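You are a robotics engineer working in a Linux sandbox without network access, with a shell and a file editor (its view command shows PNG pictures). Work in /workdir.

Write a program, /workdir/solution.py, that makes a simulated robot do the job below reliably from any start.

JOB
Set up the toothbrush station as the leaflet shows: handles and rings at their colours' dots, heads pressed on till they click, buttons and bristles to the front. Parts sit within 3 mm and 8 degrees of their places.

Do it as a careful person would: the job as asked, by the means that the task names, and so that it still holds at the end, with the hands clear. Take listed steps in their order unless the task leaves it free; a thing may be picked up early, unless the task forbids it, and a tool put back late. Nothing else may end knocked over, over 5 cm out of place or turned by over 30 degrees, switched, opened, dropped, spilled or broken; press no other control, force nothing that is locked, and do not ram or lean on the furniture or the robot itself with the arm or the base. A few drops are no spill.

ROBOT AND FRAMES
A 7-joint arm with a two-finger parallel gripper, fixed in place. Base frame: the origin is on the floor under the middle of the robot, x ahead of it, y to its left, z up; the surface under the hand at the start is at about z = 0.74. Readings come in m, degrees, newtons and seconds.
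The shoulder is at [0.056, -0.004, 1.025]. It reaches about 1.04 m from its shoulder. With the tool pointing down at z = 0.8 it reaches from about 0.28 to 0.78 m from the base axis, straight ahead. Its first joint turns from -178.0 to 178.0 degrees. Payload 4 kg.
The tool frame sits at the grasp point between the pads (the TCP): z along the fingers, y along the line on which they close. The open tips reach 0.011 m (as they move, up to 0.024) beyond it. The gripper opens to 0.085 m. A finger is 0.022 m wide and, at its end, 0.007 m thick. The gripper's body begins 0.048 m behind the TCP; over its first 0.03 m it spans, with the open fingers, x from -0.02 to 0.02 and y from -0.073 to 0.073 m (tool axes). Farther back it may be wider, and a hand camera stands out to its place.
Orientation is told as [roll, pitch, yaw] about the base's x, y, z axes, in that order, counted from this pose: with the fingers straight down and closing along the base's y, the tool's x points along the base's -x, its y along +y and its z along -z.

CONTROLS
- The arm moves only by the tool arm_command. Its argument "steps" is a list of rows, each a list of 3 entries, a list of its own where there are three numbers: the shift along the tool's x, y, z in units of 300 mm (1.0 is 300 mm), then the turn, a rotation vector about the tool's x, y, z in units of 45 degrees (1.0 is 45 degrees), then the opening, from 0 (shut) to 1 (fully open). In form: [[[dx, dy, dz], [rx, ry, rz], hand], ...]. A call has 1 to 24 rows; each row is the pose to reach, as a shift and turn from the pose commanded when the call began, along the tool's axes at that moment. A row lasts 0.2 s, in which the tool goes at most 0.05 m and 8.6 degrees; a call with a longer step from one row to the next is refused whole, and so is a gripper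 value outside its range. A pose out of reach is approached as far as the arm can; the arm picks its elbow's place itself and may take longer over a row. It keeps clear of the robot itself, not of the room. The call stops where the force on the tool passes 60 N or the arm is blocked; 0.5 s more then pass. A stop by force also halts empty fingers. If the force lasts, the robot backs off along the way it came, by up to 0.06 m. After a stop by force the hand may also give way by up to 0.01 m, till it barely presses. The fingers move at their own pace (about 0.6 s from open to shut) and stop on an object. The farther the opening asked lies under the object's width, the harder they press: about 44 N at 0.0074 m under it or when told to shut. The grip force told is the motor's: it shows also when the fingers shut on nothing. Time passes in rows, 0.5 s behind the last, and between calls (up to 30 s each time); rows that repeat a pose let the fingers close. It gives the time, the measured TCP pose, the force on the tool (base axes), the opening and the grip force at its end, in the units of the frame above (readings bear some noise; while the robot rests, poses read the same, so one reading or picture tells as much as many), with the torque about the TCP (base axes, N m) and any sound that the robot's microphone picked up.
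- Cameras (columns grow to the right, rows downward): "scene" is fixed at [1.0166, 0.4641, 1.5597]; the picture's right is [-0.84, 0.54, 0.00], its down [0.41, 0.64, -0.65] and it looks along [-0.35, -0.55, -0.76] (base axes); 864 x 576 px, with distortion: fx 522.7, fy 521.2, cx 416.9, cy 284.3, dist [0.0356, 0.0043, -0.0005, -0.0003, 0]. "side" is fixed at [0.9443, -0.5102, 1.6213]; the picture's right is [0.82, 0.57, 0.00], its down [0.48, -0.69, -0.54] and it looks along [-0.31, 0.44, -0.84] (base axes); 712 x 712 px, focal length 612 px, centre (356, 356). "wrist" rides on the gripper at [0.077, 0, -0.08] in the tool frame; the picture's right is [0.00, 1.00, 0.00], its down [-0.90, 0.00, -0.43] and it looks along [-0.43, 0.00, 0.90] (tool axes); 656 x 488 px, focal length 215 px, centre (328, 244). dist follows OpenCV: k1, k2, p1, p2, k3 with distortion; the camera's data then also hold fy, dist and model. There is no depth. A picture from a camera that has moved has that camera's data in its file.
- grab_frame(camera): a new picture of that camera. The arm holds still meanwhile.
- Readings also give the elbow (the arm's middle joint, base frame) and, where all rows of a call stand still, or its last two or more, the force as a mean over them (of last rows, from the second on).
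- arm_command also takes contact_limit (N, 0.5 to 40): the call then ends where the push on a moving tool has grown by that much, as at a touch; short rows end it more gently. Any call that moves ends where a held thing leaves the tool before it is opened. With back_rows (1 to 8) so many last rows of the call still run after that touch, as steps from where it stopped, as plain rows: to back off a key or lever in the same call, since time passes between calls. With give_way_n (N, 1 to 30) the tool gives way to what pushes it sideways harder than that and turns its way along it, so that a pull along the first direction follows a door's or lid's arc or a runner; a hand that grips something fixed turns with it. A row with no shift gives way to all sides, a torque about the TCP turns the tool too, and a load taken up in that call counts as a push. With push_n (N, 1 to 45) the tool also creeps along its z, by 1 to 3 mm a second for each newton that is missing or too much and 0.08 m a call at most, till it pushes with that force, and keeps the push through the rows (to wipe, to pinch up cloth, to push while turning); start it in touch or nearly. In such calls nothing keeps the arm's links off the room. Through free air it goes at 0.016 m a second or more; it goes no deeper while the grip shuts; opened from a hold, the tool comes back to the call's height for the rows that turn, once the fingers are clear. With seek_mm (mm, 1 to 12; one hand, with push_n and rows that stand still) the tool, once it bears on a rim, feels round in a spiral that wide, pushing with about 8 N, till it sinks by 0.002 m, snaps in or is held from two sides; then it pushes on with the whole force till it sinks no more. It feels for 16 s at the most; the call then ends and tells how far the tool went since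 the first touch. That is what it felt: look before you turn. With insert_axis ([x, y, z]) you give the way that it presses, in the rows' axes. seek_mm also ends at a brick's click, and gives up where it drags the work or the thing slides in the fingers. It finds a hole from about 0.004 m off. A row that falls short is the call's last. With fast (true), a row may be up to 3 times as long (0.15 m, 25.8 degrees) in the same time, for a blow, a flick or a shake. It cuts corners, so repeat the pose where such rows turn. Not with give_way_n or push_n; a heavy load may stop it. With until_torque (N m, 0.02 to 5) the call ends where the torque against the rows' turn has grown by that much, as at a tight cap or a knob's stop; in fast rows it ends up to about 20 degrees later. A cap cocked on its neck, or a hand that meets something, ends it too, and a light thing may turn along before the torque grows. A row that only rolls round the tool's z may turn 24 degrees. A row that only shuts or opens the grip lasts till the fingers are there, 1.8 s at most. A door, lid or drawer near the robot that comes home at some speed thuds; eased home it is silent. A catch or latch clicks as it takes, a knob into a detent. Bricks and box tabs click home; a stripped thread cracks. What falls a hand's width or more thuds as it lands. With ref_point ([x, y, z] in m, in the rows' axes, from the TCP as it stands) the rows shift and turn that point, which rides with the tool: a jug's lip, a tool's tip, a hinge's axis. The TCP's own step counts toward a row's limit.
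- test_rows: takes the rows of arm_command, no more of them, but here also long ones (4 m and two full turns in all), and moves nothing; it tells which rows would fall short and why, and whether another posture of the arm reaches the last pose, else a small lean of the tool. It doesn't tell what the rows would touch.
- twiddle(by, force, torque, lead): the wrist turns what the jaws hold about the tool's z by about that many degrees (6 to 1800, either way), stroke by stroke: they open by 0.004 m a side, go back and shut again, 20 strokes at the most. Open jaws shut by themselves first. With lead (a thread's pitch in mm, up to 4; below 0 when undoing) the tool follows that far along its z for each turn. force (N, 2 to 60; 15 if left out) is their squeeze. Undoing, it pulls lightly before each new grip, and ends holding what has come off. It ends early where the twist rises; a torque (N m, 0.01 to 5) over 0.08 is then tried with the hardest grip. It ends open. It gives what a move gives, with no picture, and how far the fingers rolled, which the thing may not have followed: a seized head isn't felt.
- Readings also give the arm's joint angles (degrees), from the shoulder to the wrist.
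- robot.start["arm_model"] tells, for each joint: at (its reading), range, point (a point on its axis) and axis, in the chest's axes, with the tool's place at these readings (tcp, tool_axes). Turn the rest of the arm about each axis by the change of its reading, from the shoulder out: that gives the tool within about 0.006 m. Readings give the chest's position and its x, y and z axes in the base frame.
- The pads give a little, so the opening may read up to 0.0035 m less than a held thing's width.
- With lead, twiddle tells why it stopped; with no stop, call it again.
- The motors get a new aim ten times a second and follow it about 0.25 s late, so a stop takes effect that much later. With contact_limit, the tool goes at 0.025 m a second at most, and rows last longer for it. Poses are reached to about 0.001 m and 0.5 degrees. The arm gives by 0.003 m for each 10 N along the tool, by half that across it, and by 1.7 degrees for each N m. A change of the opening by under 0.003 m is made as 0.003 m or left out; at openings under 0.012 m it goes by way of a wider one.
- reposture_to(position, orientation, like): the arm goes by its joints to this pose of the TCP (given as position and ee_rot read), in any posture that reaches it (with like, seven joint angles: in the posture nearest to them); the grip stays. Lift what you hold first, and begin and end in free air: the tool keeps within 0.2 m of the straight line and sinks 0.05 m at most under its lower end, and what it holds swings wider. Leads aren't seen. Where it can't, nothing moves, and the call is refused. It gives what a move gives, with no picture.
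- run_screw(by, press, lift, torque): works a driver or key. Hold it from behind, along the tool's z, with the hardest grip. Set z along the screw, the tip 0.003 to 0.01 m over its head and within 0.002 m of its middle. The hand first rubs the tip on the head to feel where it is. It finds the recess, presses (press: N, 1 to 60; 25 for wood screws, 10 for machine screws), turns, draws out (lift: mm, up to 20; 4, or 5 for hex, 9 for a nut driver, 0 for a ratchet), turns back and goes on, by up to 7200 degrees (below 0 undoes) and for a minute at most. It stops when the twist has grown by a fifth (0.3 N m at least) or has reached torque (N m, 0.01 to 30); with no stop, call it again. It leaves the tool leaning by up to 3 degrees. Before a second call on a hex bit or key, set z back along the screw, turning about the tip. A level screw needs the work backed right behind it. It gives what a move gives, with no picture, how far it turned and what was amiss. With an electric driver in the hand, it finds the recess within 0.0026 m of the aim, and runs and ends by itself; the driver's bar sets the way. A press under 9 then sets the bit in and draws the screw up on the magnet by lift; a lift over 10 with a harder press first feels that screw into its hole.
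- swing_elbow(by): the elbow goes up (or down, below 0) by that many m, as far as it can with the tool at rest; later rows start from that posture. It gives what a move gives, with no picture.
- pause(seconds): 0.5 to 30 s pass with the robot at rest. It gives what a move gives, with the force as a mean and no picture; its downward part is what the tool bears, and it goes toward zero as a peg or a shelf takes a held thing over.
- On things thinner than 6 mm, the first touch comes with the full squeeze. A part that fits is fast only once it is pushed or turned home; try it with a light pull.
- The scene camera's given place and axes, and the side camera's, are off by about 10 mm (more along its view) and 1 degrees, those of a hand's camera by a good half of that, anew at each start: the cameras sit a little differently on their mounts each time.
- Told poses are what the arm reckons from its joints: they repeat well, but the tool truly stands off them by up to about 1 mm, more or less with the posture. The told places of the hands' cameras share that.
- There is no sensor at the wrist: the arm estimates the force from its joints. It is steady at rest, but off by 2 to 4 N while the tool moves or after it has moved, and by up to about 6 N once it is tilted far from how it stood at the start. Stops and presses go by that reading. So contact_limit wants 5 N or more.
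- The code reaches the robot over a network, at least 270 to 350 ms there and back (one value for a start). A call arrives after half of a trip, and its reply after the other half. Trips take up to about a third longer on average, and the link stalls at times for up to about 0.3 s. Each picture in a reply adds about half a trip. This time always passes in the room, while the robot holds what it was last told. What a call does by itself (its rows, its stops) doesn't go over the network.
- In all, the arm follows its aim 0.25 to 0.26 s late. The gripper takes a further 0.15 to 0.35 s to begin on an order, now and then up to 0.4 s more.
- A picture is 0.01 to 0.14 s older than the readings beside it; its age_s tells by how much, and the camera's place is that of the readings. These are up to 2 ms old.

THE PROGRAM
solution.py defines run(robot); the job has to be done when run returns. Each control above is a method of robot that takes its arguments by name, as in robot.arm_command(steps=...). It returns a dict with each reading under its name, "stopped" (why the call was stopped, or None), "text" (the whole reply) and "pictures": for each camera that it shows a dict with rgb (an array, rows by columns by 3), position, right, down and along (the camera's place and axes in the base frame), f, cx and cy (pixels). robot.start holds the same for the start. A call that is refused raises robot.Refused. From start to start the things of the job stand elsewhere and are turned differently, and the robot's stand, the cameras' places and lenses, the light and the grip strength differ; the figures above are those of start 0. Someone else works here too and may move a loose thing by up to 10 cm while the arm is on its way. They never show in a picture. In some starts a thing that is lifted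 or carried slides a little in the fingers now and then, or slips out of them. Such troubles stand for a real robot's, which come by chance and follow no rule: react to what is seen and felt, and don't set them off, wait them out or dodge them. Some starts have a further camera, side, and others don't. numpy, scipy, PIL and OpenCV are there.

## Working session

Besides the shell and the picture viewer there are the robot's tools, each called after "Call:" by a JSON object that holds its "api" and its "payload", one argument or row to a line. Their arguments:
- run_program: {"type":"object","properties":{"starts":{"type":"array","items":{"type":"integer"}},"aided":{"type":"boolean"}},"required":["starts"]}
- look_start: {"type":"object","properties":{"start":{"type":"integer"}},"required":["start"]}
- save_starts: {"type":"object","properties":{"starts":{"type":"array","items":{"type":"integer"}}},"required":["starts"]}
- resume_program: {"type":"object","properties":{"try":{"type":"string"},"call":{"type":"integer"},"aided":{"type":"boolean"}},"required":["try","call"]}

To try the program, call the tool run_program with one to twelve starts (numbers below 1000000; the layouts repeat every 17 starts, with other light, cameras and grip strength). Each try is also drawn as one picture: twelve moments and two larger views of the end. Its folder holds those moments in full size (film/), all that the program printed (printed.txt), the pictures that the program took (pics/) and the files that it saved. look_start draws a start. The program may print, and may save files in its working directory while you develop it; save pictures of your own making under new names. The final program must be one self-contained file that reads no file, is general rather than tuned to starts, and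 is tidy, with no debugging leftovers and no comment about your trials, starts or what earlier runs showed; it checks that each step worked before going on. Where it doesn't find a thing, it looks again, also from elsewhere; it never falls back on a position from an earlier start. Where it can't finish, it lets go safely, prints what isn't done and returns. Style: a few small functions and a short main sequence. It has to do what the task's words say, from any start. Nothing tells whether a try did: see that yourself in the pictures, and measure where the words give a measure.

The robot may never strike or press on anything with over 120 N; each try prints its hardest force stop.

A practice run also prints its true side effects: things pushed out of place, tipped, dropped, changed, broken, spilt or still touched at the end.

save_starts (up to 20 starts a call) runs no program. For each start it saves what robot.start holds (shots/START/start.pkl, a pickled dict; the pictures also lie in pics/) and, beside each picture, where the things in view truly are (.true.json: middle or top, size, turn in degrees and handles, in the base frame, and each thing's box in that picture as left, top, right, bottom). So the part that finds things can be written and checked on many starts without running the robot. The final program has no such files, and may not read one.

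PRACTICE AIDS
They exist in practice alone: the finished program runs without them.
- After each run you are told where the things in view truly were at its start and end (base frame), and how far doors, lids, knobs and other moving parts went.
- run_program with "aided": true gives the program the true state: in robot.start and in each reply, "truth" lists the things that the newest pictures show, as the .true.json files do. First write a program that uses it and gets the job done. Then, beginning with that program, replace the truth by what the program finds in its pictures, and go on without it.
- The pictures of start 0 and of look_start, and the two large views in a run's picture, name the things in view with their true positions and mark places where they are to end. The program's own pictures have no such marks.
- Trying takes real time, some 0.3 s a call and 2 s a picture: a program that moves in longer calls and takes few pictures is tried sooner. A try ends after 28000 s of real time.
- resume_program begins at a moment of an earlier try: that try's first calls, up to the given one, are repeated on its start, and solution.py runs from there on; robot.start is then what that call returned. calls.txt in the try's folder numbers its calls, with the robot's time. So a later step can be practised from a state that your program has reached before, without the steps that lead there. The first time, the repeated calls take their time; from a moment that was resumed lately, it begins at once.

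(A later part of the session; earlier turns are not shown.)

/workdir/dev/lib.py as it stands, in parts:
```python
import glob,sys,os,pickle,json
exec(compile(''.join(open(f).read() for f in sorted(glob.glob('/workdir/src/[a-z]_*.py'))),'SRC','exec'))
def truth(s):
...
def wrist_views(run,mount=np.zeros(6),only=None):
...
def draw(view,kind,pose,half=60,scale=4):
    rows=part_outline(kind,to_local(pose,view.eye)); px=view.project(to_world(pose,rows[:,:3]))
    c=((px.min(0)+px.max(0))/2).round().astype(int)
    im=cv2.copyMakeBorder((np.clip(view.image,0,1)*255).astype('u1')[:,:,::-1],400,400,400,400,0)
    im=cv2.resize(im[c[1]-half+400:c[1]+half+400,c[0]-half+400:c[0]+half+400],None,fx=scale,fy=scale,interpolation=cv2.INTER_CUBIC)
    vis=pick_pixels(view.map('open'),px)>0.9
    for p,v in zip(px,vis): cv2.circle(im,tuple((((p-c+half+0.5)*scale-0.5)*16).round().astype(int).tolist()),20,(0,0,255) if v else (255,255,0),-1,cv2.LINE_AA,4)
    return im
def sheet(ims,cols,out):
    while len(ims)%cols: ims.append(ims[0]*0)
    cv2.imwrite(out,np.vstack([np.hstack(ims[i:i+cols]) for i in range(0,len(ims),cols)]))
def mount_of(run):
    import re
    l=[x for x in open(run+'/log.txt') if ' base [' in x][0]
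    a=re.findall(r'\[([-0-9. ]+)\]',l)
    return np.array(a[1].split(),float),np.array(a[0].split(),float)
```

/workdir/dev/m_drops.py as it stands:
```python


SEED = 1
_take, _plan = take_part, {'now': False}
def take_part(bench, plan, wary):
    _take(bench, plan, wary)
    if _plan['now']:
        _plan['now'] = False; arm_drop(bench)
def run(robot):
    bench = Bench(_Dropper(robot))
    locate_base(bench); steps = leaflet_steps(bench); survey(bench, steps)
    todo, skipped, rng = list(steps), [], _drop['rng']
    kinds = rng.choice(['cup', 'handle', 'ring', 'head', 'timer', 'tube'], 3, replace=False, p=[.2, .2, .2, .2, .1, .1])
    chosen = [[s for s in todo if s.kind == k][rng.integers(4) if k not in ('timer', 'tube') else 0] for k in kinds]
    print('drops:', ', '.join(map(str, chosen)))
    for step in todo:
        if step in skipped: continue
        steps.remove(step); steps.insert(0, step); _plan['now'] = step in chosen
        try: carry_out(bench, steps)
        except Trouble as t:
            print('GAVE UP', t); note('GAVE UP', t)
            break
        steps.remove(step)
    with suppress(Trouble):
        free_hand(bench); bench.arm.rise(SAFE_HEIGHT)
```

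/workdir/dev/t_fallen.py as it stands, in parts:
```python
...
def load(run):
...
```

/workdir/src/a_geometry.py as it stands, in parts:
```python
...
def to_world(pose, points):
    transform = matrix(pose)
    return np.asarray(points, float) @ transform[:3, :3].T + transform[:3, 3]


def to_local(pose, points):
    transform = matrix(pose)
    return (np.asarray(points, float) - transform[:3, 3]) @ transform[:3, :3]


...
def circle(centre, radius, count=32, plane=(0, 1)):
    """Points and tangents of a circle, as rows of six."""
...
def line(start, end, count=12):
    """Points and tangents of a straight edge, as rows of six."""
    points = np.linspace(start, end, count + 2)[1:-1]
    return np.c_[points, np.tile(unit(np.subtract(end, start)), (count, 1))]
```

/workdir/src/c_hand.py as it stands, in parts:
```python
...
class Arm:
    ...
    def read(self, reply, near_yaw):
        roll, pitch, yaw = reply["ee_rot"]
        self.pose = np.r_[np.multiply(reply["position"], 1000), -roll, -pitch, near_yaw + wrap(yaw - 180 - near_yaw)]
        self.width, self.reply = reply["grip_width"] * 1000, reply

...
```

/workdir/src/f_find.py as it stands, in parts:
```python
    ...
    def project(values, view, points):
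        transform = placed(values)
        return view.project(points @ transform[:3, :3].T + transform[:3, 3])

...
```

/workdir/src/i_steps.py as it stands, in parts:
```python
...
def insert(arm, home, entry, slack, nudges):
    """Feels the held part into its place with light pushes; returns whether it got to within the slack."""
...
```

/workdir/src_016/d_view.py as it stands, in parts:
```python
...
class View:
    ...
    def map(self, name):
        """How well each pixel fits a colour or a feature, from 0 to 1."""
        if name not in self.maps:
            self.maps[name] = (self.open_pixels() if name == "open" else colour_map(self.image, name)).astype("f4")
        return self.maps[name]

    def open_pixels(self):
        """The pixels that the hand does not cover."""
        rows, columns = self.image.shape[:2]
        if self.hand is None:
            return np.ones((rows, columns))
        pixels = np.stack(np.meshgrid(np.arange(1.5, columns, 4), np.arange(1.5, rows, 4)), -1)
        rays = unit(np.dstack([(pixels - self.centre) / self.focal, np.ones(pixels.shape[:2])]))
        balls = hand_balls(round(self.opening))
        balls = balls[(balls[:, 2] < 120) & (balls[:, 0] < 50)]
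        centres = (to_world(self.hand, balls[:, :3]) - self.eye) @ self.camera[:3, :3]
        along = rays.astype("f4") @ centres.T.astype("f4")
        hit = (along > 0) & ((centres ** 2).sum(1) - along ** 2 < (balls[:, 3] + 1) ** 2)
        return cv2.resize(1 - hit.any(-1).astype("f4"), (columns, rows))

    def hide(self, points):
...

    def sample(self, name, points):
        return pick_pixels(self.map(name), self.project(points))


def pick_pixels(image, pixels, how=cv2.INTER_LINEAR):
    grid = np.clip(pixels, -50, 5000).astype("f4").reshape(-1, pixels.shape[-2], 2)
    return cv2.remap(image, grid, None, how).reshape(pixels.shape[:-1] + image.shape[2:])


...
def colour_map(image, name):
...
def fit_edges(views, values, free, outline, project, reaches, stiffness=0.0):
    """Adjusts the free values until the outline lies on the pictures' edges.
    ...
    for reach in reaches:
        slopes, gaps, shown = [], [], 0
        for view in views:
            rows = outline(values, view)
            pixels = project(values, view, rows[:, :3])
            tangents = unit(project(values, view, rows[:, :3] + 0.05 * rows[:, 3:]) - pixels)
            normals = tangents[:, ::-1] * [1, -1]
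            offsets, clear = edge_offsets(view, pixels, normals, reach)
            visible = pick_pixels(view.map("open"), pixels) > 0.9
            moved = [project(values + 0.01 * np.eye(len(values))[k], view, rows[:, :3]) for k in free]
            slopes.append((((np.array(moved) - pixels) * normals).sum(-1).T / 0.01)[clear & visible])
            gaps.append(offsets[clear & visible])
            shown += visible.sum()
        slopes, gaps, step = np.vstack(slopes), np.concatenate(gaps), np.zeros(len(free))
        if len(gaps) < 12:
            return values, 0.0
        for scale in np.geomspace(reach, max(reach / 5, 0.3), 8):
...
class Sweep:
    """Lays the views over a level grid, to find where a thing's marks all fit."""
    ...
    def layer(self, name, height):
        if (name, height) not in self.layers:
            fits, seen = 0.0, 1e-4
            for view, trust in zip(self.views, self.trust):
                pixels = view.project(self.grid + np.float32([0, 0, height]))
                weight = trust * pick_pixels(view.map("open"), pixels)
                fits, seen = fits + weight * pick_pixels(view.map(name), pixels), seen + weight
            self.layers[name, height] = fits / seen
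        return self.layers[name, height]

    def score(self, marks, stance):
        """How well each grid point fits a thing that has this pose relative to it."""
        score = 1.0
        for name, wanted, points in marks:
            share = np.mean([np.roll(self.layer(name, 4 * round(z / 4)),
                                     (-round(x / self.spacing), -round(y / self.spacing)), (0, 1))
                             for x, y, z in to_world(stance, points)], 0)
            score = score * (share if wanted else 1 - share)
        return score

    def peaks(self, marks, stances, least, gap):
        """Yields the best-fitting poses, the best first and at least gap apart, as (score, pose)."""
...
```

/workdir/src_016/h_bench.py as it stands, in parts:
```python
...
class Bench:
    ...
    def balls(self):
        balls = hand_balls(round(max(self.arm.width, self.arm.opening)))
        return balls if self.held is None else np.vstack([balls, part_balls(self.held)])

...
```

```bash
cd /workdir; cat > dev/ed.py <<'E'
def sub(f,a,b):
    f='/workdir/src/'+f+'.py' if '/' not in f else f
    s=open(f).read(); assert s.count(a)==1,(f,a,s.count(a)); open(f,'w').write(s.replace(a,b))
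E
python3 - <<'E'
import sys; sys.path.insert(0,'dev')
from ed import sub
sub('d_view','''        """How well each pixel fits a colour or a feature, from 0 to 1."""
        if name not in self.maps:
            self.maps[name] = (self.open_pixels() if name == "open" else colour_map(self.image, name)).astype("f4")
        return self.maps[name]
''','''        """How well each pixel fits a colour or a feature, from 0 to 255."""
        if name not in self.maps:
            fits = self.open_pixels() if name == "open" else colour_map(self.image, name)
            self.maps[name] = np.rint(255 * fits).astype("u1")
        return self.maps[name]
''')
sub('d_view','''        along = rays.astype("f4") @ centres.T.astype("f4")
        hit = (along > 0) & ((centres ** 2).sum(1) - along ** 2 < (balls[:, 3] + 1) ** 2)
        return cv2.resize(1 - hit.any(-1).astype("f4"), (columns, rows))
''','''        grazing = np.sqrt((centres ** 2).sum(1) - (balls[:, 3] + 1) ** 2)
        return cv2.resize(np.float32([(row @ centres.T < grazing).all(1) for row in rays]), (columns, rows))
''')
sub('d_view','''    def sample(self, name, points):
        return pick_pixels(self.map(name), self.project(points))
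''','''    def read(self, name, pixels):
        return pick_pixels(self.map(name), pixels) / np.float32(255)

    def sample(self, name, points):
        return self.read(name, self.project(points))
''')
sub('d_view','pick_pixels(view.map("open"), pixels) > 0.9','view.read("open", pixels) > 0.9')
sub('d_view','''                weight = trust * pick_pixels(view.map("open"), pixels)
                fits, seen = fits + weight * pick_pixels(view.map(name), pixels), seen + weight
            self.layers[name, height] = fits / seen
''','''                weight = trust * view.read("open", pixels)
                fits, seen = fits + weight * view.read(name, pixels), seen + weight
            self.layers[name, height] = np.rint(255 * fits / seen).astype("u1")
''')
sub('d_view','''                             for x, y, z in to_world(stance, points)], 0)
''','''                             for x, y, z in to_world(stance, points)], 0, "f4") / 255
''')
sub('/workdir/dev/lib.py',"pick_pixels(view.map('open'),px)>0.9","view.read('open',px)>0.9")
E
python3 dev/replay.py runs/017_start5 215 dev/drop.py dev/m_drops.py &
python3 - <<'E'
import pickle,numpy as np
L=pickle.load(open(f'runs/017_start0/log.pkl','rb'))
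for i in list(range(1084,1088))+list(range(1099,1110)):
    n,kw,rep=L[i]
    if n=='arm_command': print('  ',i,len(kw['steps']),np.round(np.multiply(kw['steps'][-1][0],300),0),np.round(np.multiply(rep['position'],1000)),rep['ee_rot'],rep['joint angles'], rep['text'][:0])
    else: print(i,n)
print(L[1107][2]['text'][:700])
L=pickle.load(open(f'runs/017_start9/log.pkl','rb'))
print([L[i][2]['grip_width'] for i in (520,1076,1148,1218)])
E
grep -A12 'c415 p91 RECOVER' runs/017_start9/log.txt | grep -v '^   [a-z]' | cut -c1-160;  awk '/^c4[3-9][0-9] p1|^c5[0-9][0-9] p1/' runs/017_start9/log.txt | cut -c1-160; grep 'pink ring' runs/017_start9/log.txt | grep '^   ' | tail -8; wait
```

```text
   1084 11 [-20.   0.   5.] [ 735. -110.  785.] [-0.3, 74.9, -140.5] [-45.9, 75.5, -20.8, 80.8, 96.5, -54.0, -26.4] 
   1085 1 [0. 0. 0.] [ 735. -110.  785.] [-0.4, 74.9, -140.5] [-45.9, 75.5, -20.8, 80.8, 96.5, -54.0, -26.4] 
   1086 7 [ 65.  -0. -18.] [ 735. -110.  852.] [-0.3, 74.9, -140.5] [-46.2, 67.3, -21.1, 84.6, 96.7, -53.9, -31.3] 
   1087 1 [ 0. -0.  0.] [ 735. -110.  852.] [-0.3, 74.9, -140.5] [-46.2, 67.3, -21.1, 84.6, 96.7, -54.0, -31.3] 
   1099 3 [  0.   0. -40.] [ 573. -320. 1008.] [0.0, 0.2, -179.8] [-16.7, 46.2, 40.5, 50.0, 151.9, -91.1, -133.3] 
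   1100 8 [  51. -260.    0.] [ 622.  -59. 1008.] [0.1, 0.2, -179.8] [16.2, 42.0, 48.8, 62.2, 149.7, -87.3, -154.2] 
1101 grab_frame
   1102 6 [  71. -149.   -0.] [ 693.   90. 1007.] [0.0, 0.0, -179.9] [21.5, 54.3, 51.0, 35.9, 140.2, -99.9, -173.8] 
   1103 3 [-0. -0. 39.] [692.  90. 968.] [0.0, -0.2, -179.8] [23.6, 55.3, 51.4, 42.9, 139.9, -94.1, -171.2] 
1104 grab_frame
   1105 4 [   0. -110.   -0.] [693. 184. 968.] [0.0, -0.2, -179.8] [32.7, 69.7, 99.8, 34.2, 93.9, -112.3, -175.8] 
   1106 2 [ -0. -17.   0.] [691. 188. 968.] [0.1, 0.2, -179.5] [33.5, 71.0, 104.8, 35.1, 89.5, -113.7, -175.5] 
   1107 2 [  1. -12.  -1.] [692. 190. 968.] [0.1, 0.2, -179.5] [33.7, 69.9, 100.7, 34.9, 93.4, -112.2, -175.6] 
1108 pause
   1109 3 [ -5.   2. -32.] [690. 191. 974.] [0.2, 0.2, -178.9] [33.4, 70.5, 104.8, 34.3, 89.5, -114.1, -175.6] 
time: 2485.5
position: [0.6915, 0.1896, 0.9676]
ee_rot: [0.1, 0.2, -179.5]
force: [0.0, -0.7, -0.1]
ft_torque: [-0.06, 0.04, -0.14]
grip_width: 0.0853
grip_force: 0.2
joint angles: [33.7, 69.9, 100.7, 34.9, 93.4, -112.2, -175.6]
elbow: [0.3979, 0.2101, 1.1629]
out of reach, approached as far as the arm can: row 1 (row 1: joint 7 at its end (1 is at the shoulder); short by 0.011 m and 0.0 degrees)
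joints allow a turn about the tool's z of: [0.0, -350.0]
chest position: [-0.0001, -0.0, 1.0249]
chest axes: [[1.0, 0.0, 0.0], [0.0, 1.0, 0.0], [0.0, 0.0, 1.0]]
[0.0095, 0.0312, 0.0312, 0.0308]
c415 p91 RECOVER pink ring [671.4 508.6 758.7] 76.08 4.77 [664.8 506.1 777.4 0.0 -30.0 20.9] [697.8 54.1 769.9 0.0 -17.1 -79.7]
c418 p92 take pink ring [0.3 0.5 0.0 -0.0 0.0 0.0] 0.56
c423 p92   gripped 20.50 23.90 [-0.3 0.0 1.1 -0.0 0.0 -0.4]
c428 p92   stood [-0.3 0.3 1.8 -0.0 0.1 -0.2] [0.3 0.3 0.8] 20.50
c457 p103 survey 
c457 p103 survey 
c457 p103 TROUBLE missing Counter({('ring', 'pink'): 1})
c482 p114   stray pink ring [697.5 54.6 749.7] 91.58 0.58 0.71
c482 p114   stray pink ring [698.6 51.3 747.4] 117.63 0.50 0.72
c482 p114   stray pink ring [388.8 186.6 767.6] 111.67 0.56 0.65
c482 p114   stray pink ring [548.0 74.1 776.4] 70.26 0.71 0.78
c482 p114 survey 
c482 p114 TROUBLE missing Counter({('ring', 'pink'): 1, ('tube', ''): 1})
c507 p125   stray pink ring [376.3 140.2 769.7] 108.05 0.59 0.68
c507 p125   stray pink ring [695.5 58.1 737.2] 120.43 0.56 0.71
c507 p125   stray pink ring [537.6 86.3 709.6] 136.47 0.57 0.67
c507 p125   stray pink ring [574.5 93.4 762.7] 123.20 0.44 0.80
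c507 p125 survey 
c507 p125 TROUBLE missing Counter({('ring', 'pink'): 1})
c507 p125 plan pink ring 0.01 [543.0 92.5 911.1 0.0 0.0 10.3] [543.0 92.5 911.1 0.0 0.0 10.3]
c510 p126 take pink ring [0.3 -0.4 0.0 0.0 0.0 0.0] 0.45
c520 p126   gripped 9.50 24.20 [-0.0 -0.3 -0.1 0.2 -0.2 0.1]
c520 p126 TROUBLE pink ring the fingers did not close on it properly
c551 p137 survey 
c551 p137 TROUBLE missing Counter({('ring', 'pink'): 1})
c575 p148   stray pink ring [697.3 55.0 749.4] 91.64 0.61 0.71
c575 p148   stray pink ring [698.4 51.6 746.5] 110.72 0.56 0.72
c575 p148   stray pink ring [363.8 191.1 766.3] 93.03 0.60 0.67
c575 p148   stray pink ring [561.7 91.4 775.4] 105.26 0.48 0.75
c575 p148 survey 
c575 p148 TROUBLE missing Counter({('ring', 'pink'): 1})
   pink ring [653.9 501.6 748.1   0.    0.    0.3] 
   pink ring [653.8 501.8 748.1   0.    0.    0.3] 
   pink ring [667.7 507.2 757.8 -55.9  64.6 -37.7]
   pink ring [696.9  51.7 749.  -86.6  82.5 375. ]
   pink ring [692.7 186.8 740.1   0.    0.    0.3] 
start rss 110
26 base rss 179 peak 179 t 1
53 survey rss 243 peak 243 t 41
drops: cup, teal handle, timer
Setback with the cup: the fingers are empty.
129 survey rss 244 peak 244 t 82
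155 survey rss 294 peak 297 t 132
155 RECOVER rss 265 peak 297 t 134
Setback with the cup: there is no room to pick up the fallen cup.
187 survey rss 272 peak 297 t 172
212 survey rss 302 peak 304 t 218
212 RECOVER rss 272 peak 304 t 220
Setback with the cup: there is no room to pick up the fallen cup.
```

```bash
cd /workdir
cat dev/pic.py; ls runs/017_start12/pics | sed -n '1,8p'; python3 - <<'E'
import cv2,glob,numpy as np
f=sorted(glob.glob('runs/017_start12/pics/*_wrist.png')); g=sorted(glob.glob('runs/017_start8/pics/*_wrist.png'))
ims=[cv2.imread(x) for x in (f[58],f[62],g[63],sorted(glob.glob('runs/017_start5/pics/*_wrist.png'))[31])]
cv2.imwrite('v/a.png',np.vstack([np.hstack(ims[:2]),np.hstack(ims[2:])]))
E
```

```text
import sys,glob,cv2,numpy as np
# pic.py cols crop scale run:idx ...   (idx = p number in log.txt)
cols,crop,sc=int(sys.argv[1]),sys.argv[2],float(sys.argv[3]); ims=[]
for a in sys.argv[4:]:
    r,ids=a.split(':'); fs=[f for f in sorted(glob.glob(f'/workdir/runs/{r}/pics/*.png'),key=lambda f:int(f.split('/')[-1].split('_')[0])) if '/000_' not in f]
    for i in ids.split(','):
        im=cv2.imread(fs[int(i)-1] if int(i)>0 else fs[int(i)])
        if crop!='-':
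            c=list(map(int,crop.split(','))); im=im[c[1]:c[3],c[0]:c[2]]
        else: im=cv2.resize(im,(656,488))
        im=cv2.resize(im,None,fx=sc,fy=sc,interpolation=cv2.INTER_CUBIC if sc>1 else cv2.INTER_AREA)
        cv2.putText(im,r[-7:]+' p'+i,(3,14),0,0.45,(0,0,255),1); ims.append(im)
while len(ims)%cols: ims.append(ims[0]*0)
cv2.imwrite('/workdir/v/a.png',np.vstack([np.hstack(ims[i:i+cols]) for i in range(0,len(ims),cols)]))
000_scene.json
000_scene.png
000_side.json
000_side.png
000_wrist.json
000_wrist.png
005_wrist.json
005_wrist.png
```

View /workdir/v/a.png

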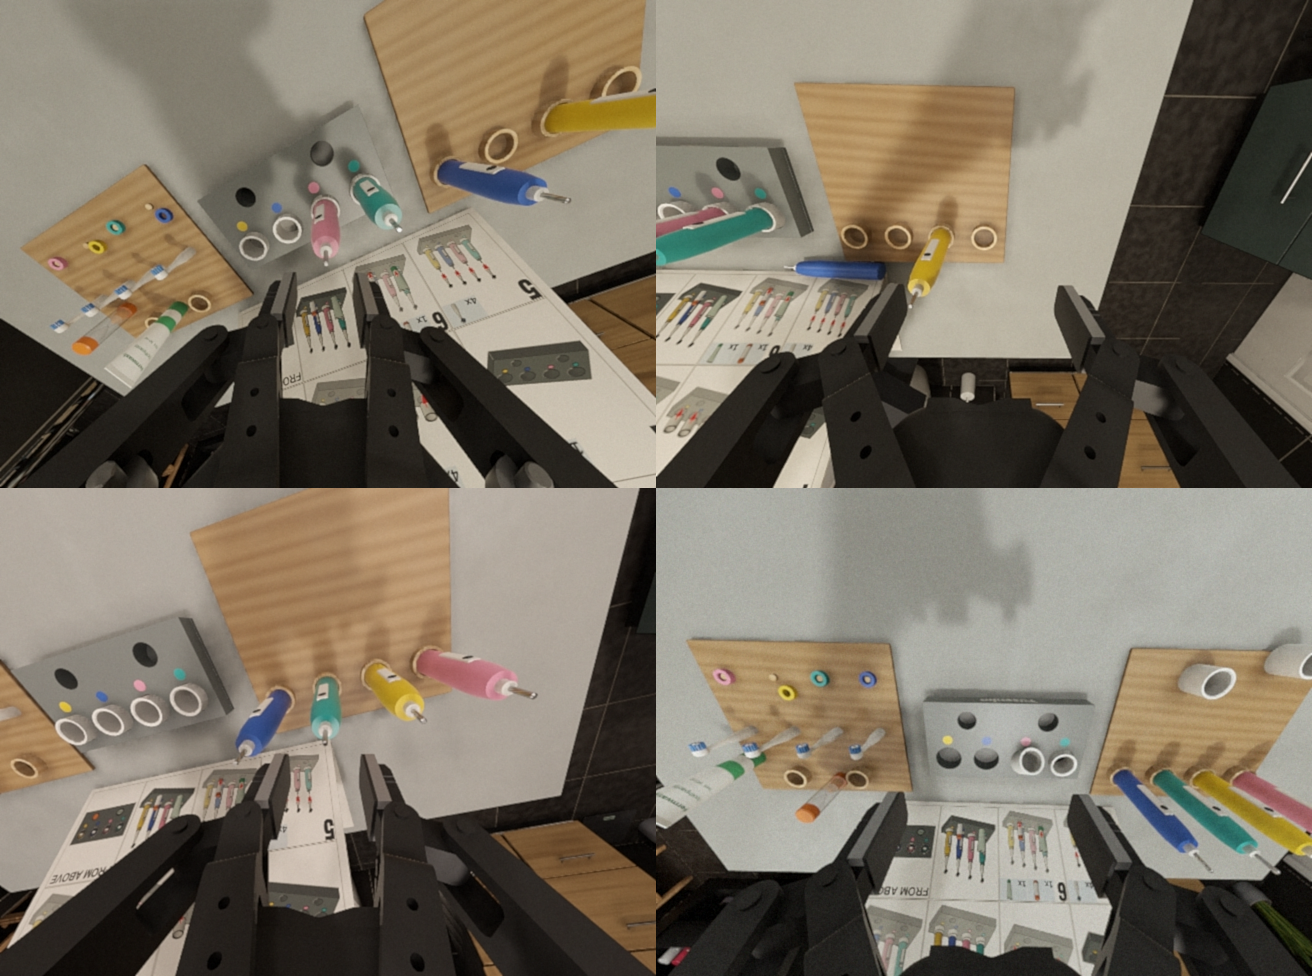

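```bash
cd /workdir/dev; cat > t_leaf.py <<'E'
from lib import *
ims=[]
for run in sorted(glob.glob('../runs/013_start1*'))+['../runs/011_start12','../runs/011_start4','../runs/012_start10','../runs/012_start11','../runs/012_start13','../runs/012_start14']:
    mount,base=mount_of(run); views=wrist_views(run,mount,only=range(1,8))
    y,x=np.meshgrid(np.arange(-260,260,1.),np.arange(-70,-140,-1.))
    pts=to_world(base,np.dstack([x,y,0*x-28]))
    row=[]
    for v in (views[1],views[3]):
        im=pick_pixels(v.image,v.project(pts))*v.sample('open',pts)[...,None]
        row.append((np.clip(im,0,1)*255).astype('u1')[:,:,::-1].copy())
    im=np.hstack(row)
    for k in (30,40): im[k,::12]=(0,0,255)
    cv2.putText(im,run[-8:],(2,10),0,0.35,(0,0,255),1); ims.append(im)
sheet(ims,1,'/workdir/v/a.png')
E
python3 t_leaf.py
```

```text
(no output)
```

View /workdir/v/a.png

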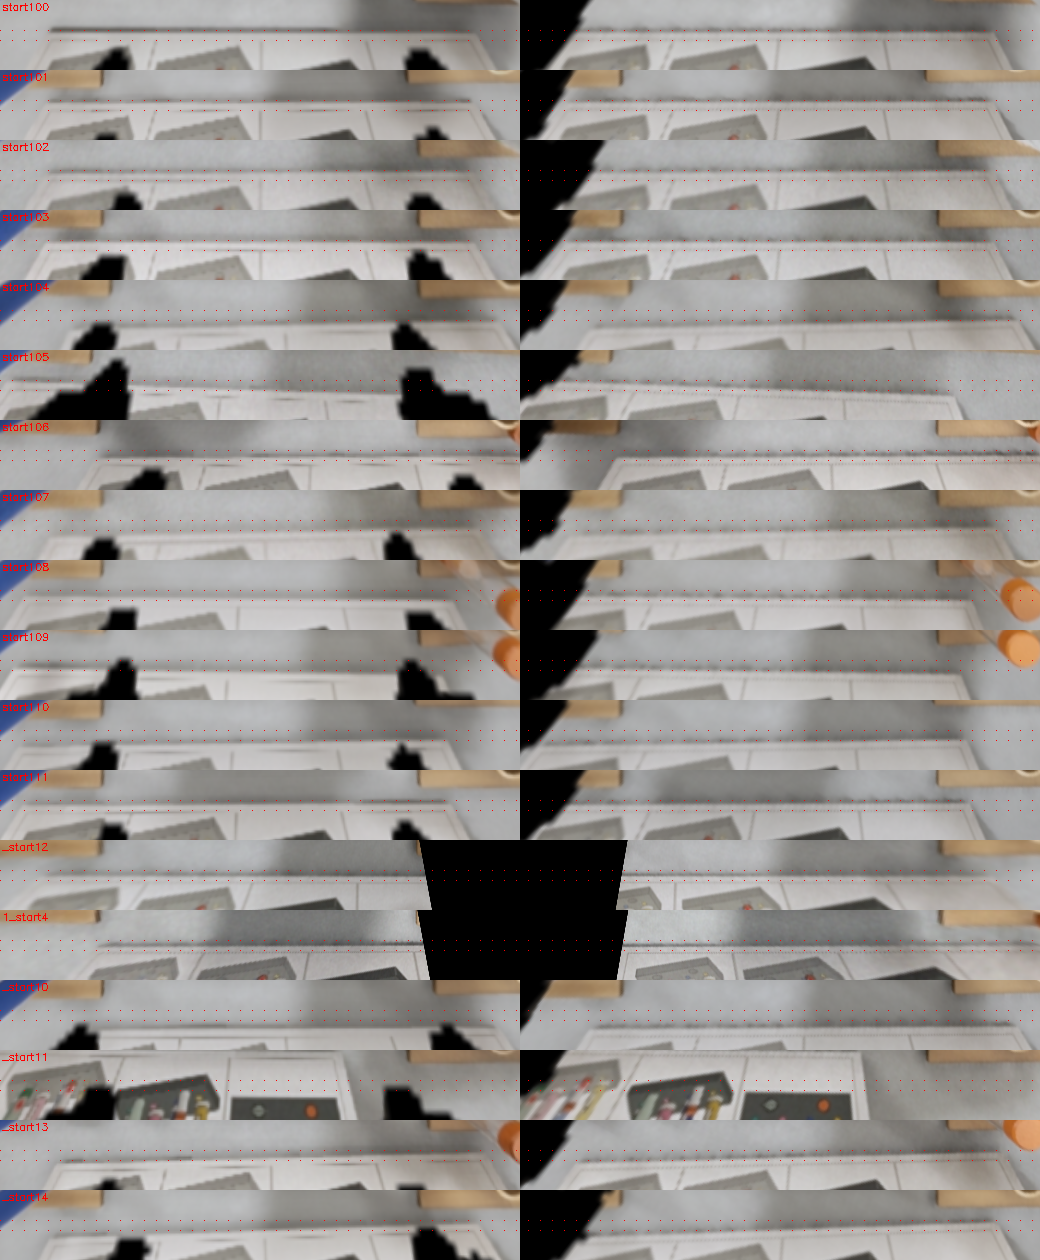

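```bash
cd /workdir/dev; cat > t_leaf2.py <<'E'
from lib import *
ims=[]
for run in ['../runs/012_start11','../runs/012_start10']:
    mount,base=mount_of(run); views=wrist_views(run,mount,only=range(0,9))
    print(base)
    y,x=np.meshgrid(np.arange(-420,420,1.3),np.arange(200,-400,-1.3))
    pts=to_world(base,np.dstack([x,y,0*x-28]))
    for v in (views[0],views[3]):
        im=pick_pixels(v.image,v.project(pts))*v.sample('open',pts)[...,None]
        im=(np.clip(im,0,1)*255).astype('u1')[:,:,::-1].copy()
        for k in (-60,-80,-100): im[int((200-k)/1.3),::12]=(0,0,255)
        ims.append(im)
sheet(ims,2,'/workdir/v/a.png')
E
python3 t_leaf2.py; ls ../shots/11/pics; grep -c . ../runs/012_start11/printed.txt
```

```text
[542.7 -80.7 767.2   0.    0.    0.1]
[592.9 -29.3 767.5   0.    0.    0.1]
000_scene.json
000_scene.png
000_scene.true.json
000_side.json
000_side.png
000_side.true.json
000_wrist.json
000_wrist.png
000_wrist.true.json
1
```

View /workdir/v/a.png

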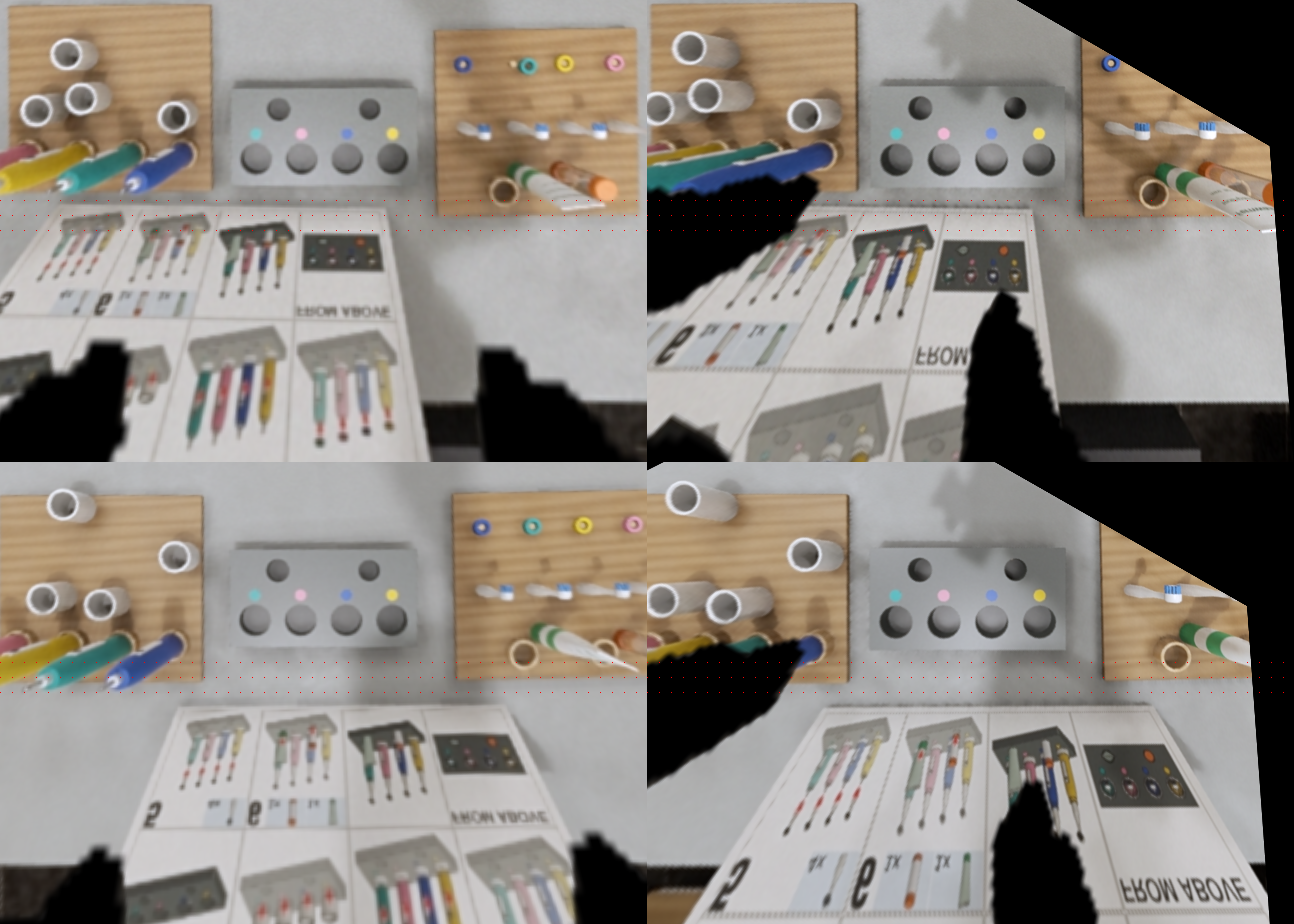

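View /workdir/shots/11/pics/000_scene.png

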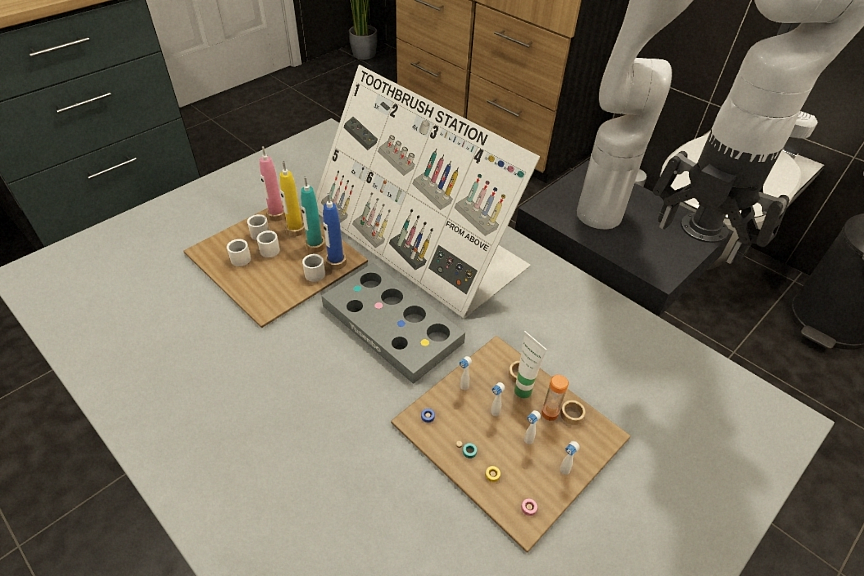

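```bash
cd /workdir/dev; cat > t_leaf3.py <<'E'
from lib import *
import time
RUNS=sorted(glob.glob('../runs/013_start1*'))+['../runs/011_start12','../runs/012_start10','../runs/012_start11','../runs/012_start13','../runs/012_start14']
def outline(w,h,z0=0):
    return [line((0,-w,z0),(0,w,z0),40)]+[line((0,s*w,0),(0,s*w,h),16) for s in (-1,1)]
ims=[]
for run in RUNS:
    mount,base=mount_of(run); views=wrist_views(run,mount,only=range(0,9))[:9]
    t=time.time()
    sw=Sweep(views,base,(-260,-40),(-440,440))
    marks=[('edges',True,r[:,:3]) for r in outline(213,170)]
    top=list(islice(sw.peaks(marks,[np.array([0,0,-28,0,-30,y]) for y in np.arange(-6,6.1,1)],0.0,8),3))
    pose=top[0][1]
    def project(v,view,p):
        return view.project(to_world(v[:6],p*[1,v[6]/213,1]))
    v,share=fit_edges(views,np.r_[pose,213],(0,1,2,4,5,6),lambda v,view:np.vstack(outline(213,280)),project,(4,3,2,1.5,1.5))
    print(run[-9:],[(round(float(s),3),to_local(base,p[:3])[:2].round().tolist(),round(p[5]-base[5])) for s,p in top],to_local(base,v[:3]).round(1),v[3:].round(1),round(share,2),round(time.time()-t,1))
    if run[-2:] in('11','05','12'):
        im=(np.clip(views[0].image,0,1)*255).astype('u1')[:,:,::-1].copy()
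        for p in project(v,views[0],np.vstack(outline(213,300)+[line((0,-213,300),(0,213,300),30)])[:,:3]): cv2.circle(im,tuple(p.round().astype(int).tolist()),1,(0,0,255),-1)
        ims.append(im)
sheet(ims,2,'/workdir/v/a.png')
E
python3 t_leaf3.py
```

```text
_start100 [(0.145, [-98.0, -0.0], 0), (0.123, [-158.0, -8.0], -4), (0.121, [-168.0, 26.0], 6)] [-98.9   0.1 -22.8] [  0.  -29.5  -0.2 210.6] 0.96 0.6
_start101 [(0.228, [-100.0, 2.0], 1), (0.173, [-144.0, 18.0], -1), (0.164, [-152.0, 18.0], -2)] [-98.6  -0.6 -22.6] [  0.  -29.6   0.  210.2] 0.99 0.6
_start102 [(0.2, [-100.0, 0.0], 0), (0.159, [-164.0, 34.0], 1), (0.154, [-142.0, 20.0], 0)] [-98.6  -0.7 -22.4] [ -0.  -29.6  -0.1 210.2] 0.97 0.5
_start103 [(0.625, [-100.0, -0.0], 0), (0.254, [-100.0, 8.0], 3), (0.22, [-140.0, 20.0], 0)] [-98.5  -0.2 -22.8] [  0.  -29.7   0.1 210.2] 1.0 0.5
_start104 [(0.384, [-114.0, 24.0], -1), (0.185, [-174.0, 4.0], 1), (0.167, [-162.0, 52.0], 0)] [-110.9   23.5  -22.8] [  0.  -29.4  -1.2 210.5] 0.99 0.5
_start105 [(0.537, [-106.0, -38.0], 2), (0.265, [-152.0, -22.0], 2), (0.249, [-156.0, -72.0], -1)] [-104.5  -38.6  -22.4] [  0.  -29.9   2.2 210.2] 1.0 0.6
_start106 [(0.403, [-106.0, 88.0], 0), (0.392, [-104.0, 58.0], -1), (0.341, [-98.0, 134.0], -4)] [-102.8   86.3  -22.3] [  0.  -32.7  -0.2 211. ] 0.75 0.6
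_start107 [(0.258, [-110.0, 4.0], -1), (0.177, [-148.0, -8.0], 1), (0.164, [-168.0, -16.0], 1)] [-107.5    4.2  -21.5] [  0.  -29.5  -1.  210. ] 0.98 0.6
_start108 [(0.405, [-108.0, -22.0], 1), (0.217, [-172.0, -52.0], 2), (0.209, [-174.0, -60.0], -1)] [-104.9  -21.8  -22.9] [ -0.  -29.4   0.5 210.5] 0.99 0.5
_start109 [(0.716, [-110.0, -32.0], 1), (0.256, [-164.0, -54.0], 2), (0.255, [-156.0, -12.0], 2)] [-106.9  -32.   -21.7] [ -0.  -29.7   0.9 209.9] 0.99 0.5
_start110 [(0.438, [-112.0, -28.0], -1), (0.193, [-152.0, -38.0], 3), (0.188, [-156.0, -6.0], 0)] [-108.8  -27.1  -22.2] [  0.  -29.6  -0.7 210.3] 0.98 0.5
_start111 [(0.471, [-102.0, -24.0], 0), (0.232, [-172.0, -52.0], 2), (0.225, [-148.0, -10.0], -2)] [-100.4  -23.7  -22.3] [  0.  -29.7  -0.2 210.1] 0.99 0.5
1_start12 [(0.253, [-104.0, -2.0], 1), (0.219, [-106.0, -116.0], 0), (0.157, [-170.0, 30.0], 1)] [-104.    -4.2  -23.4] [ -0.  -29.6 -44.8 210.8] 0.97 0.6
2_start10 [(0.521, [-116.0, 22.0], -1), (0.217, [-116.0, 32.0], 3), (0.202, [-168.0, 8.0], 2)] [-113.9   23.4  -22.6] [  0.  -29.6  -0.2 210. ] 0.99 0.5
2_start11 [(0.546, [-68.0, -132.0], 1), (0.27, [-128.0, -162.0], 5), (0.269, [-136.0, -178.0], 2)] [ -65.9 -131.   -23. ] [  0.  -29.5   0.8 210.4] 0.91 0.5
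2_start13 [(0.364, [-106.0, 12.0], -1), (0.233, [-172.0, -8.0], 2), (0.228, [-144.0, -4.0], -1)] [-104.4   10.   -23.1] [  0.  -29.8  -1.6 210.4] 0.99 0.6
2_start14 [(0.554, [-108.0, 4.0], -2), (0.221, [-110.0, -4.0], -5), (0.214, [-154.0, 34.0], 0)] [-106.     3.3  -22. ] [  0.  -29.4  -2.1 209.6] 0.99 0.6
```

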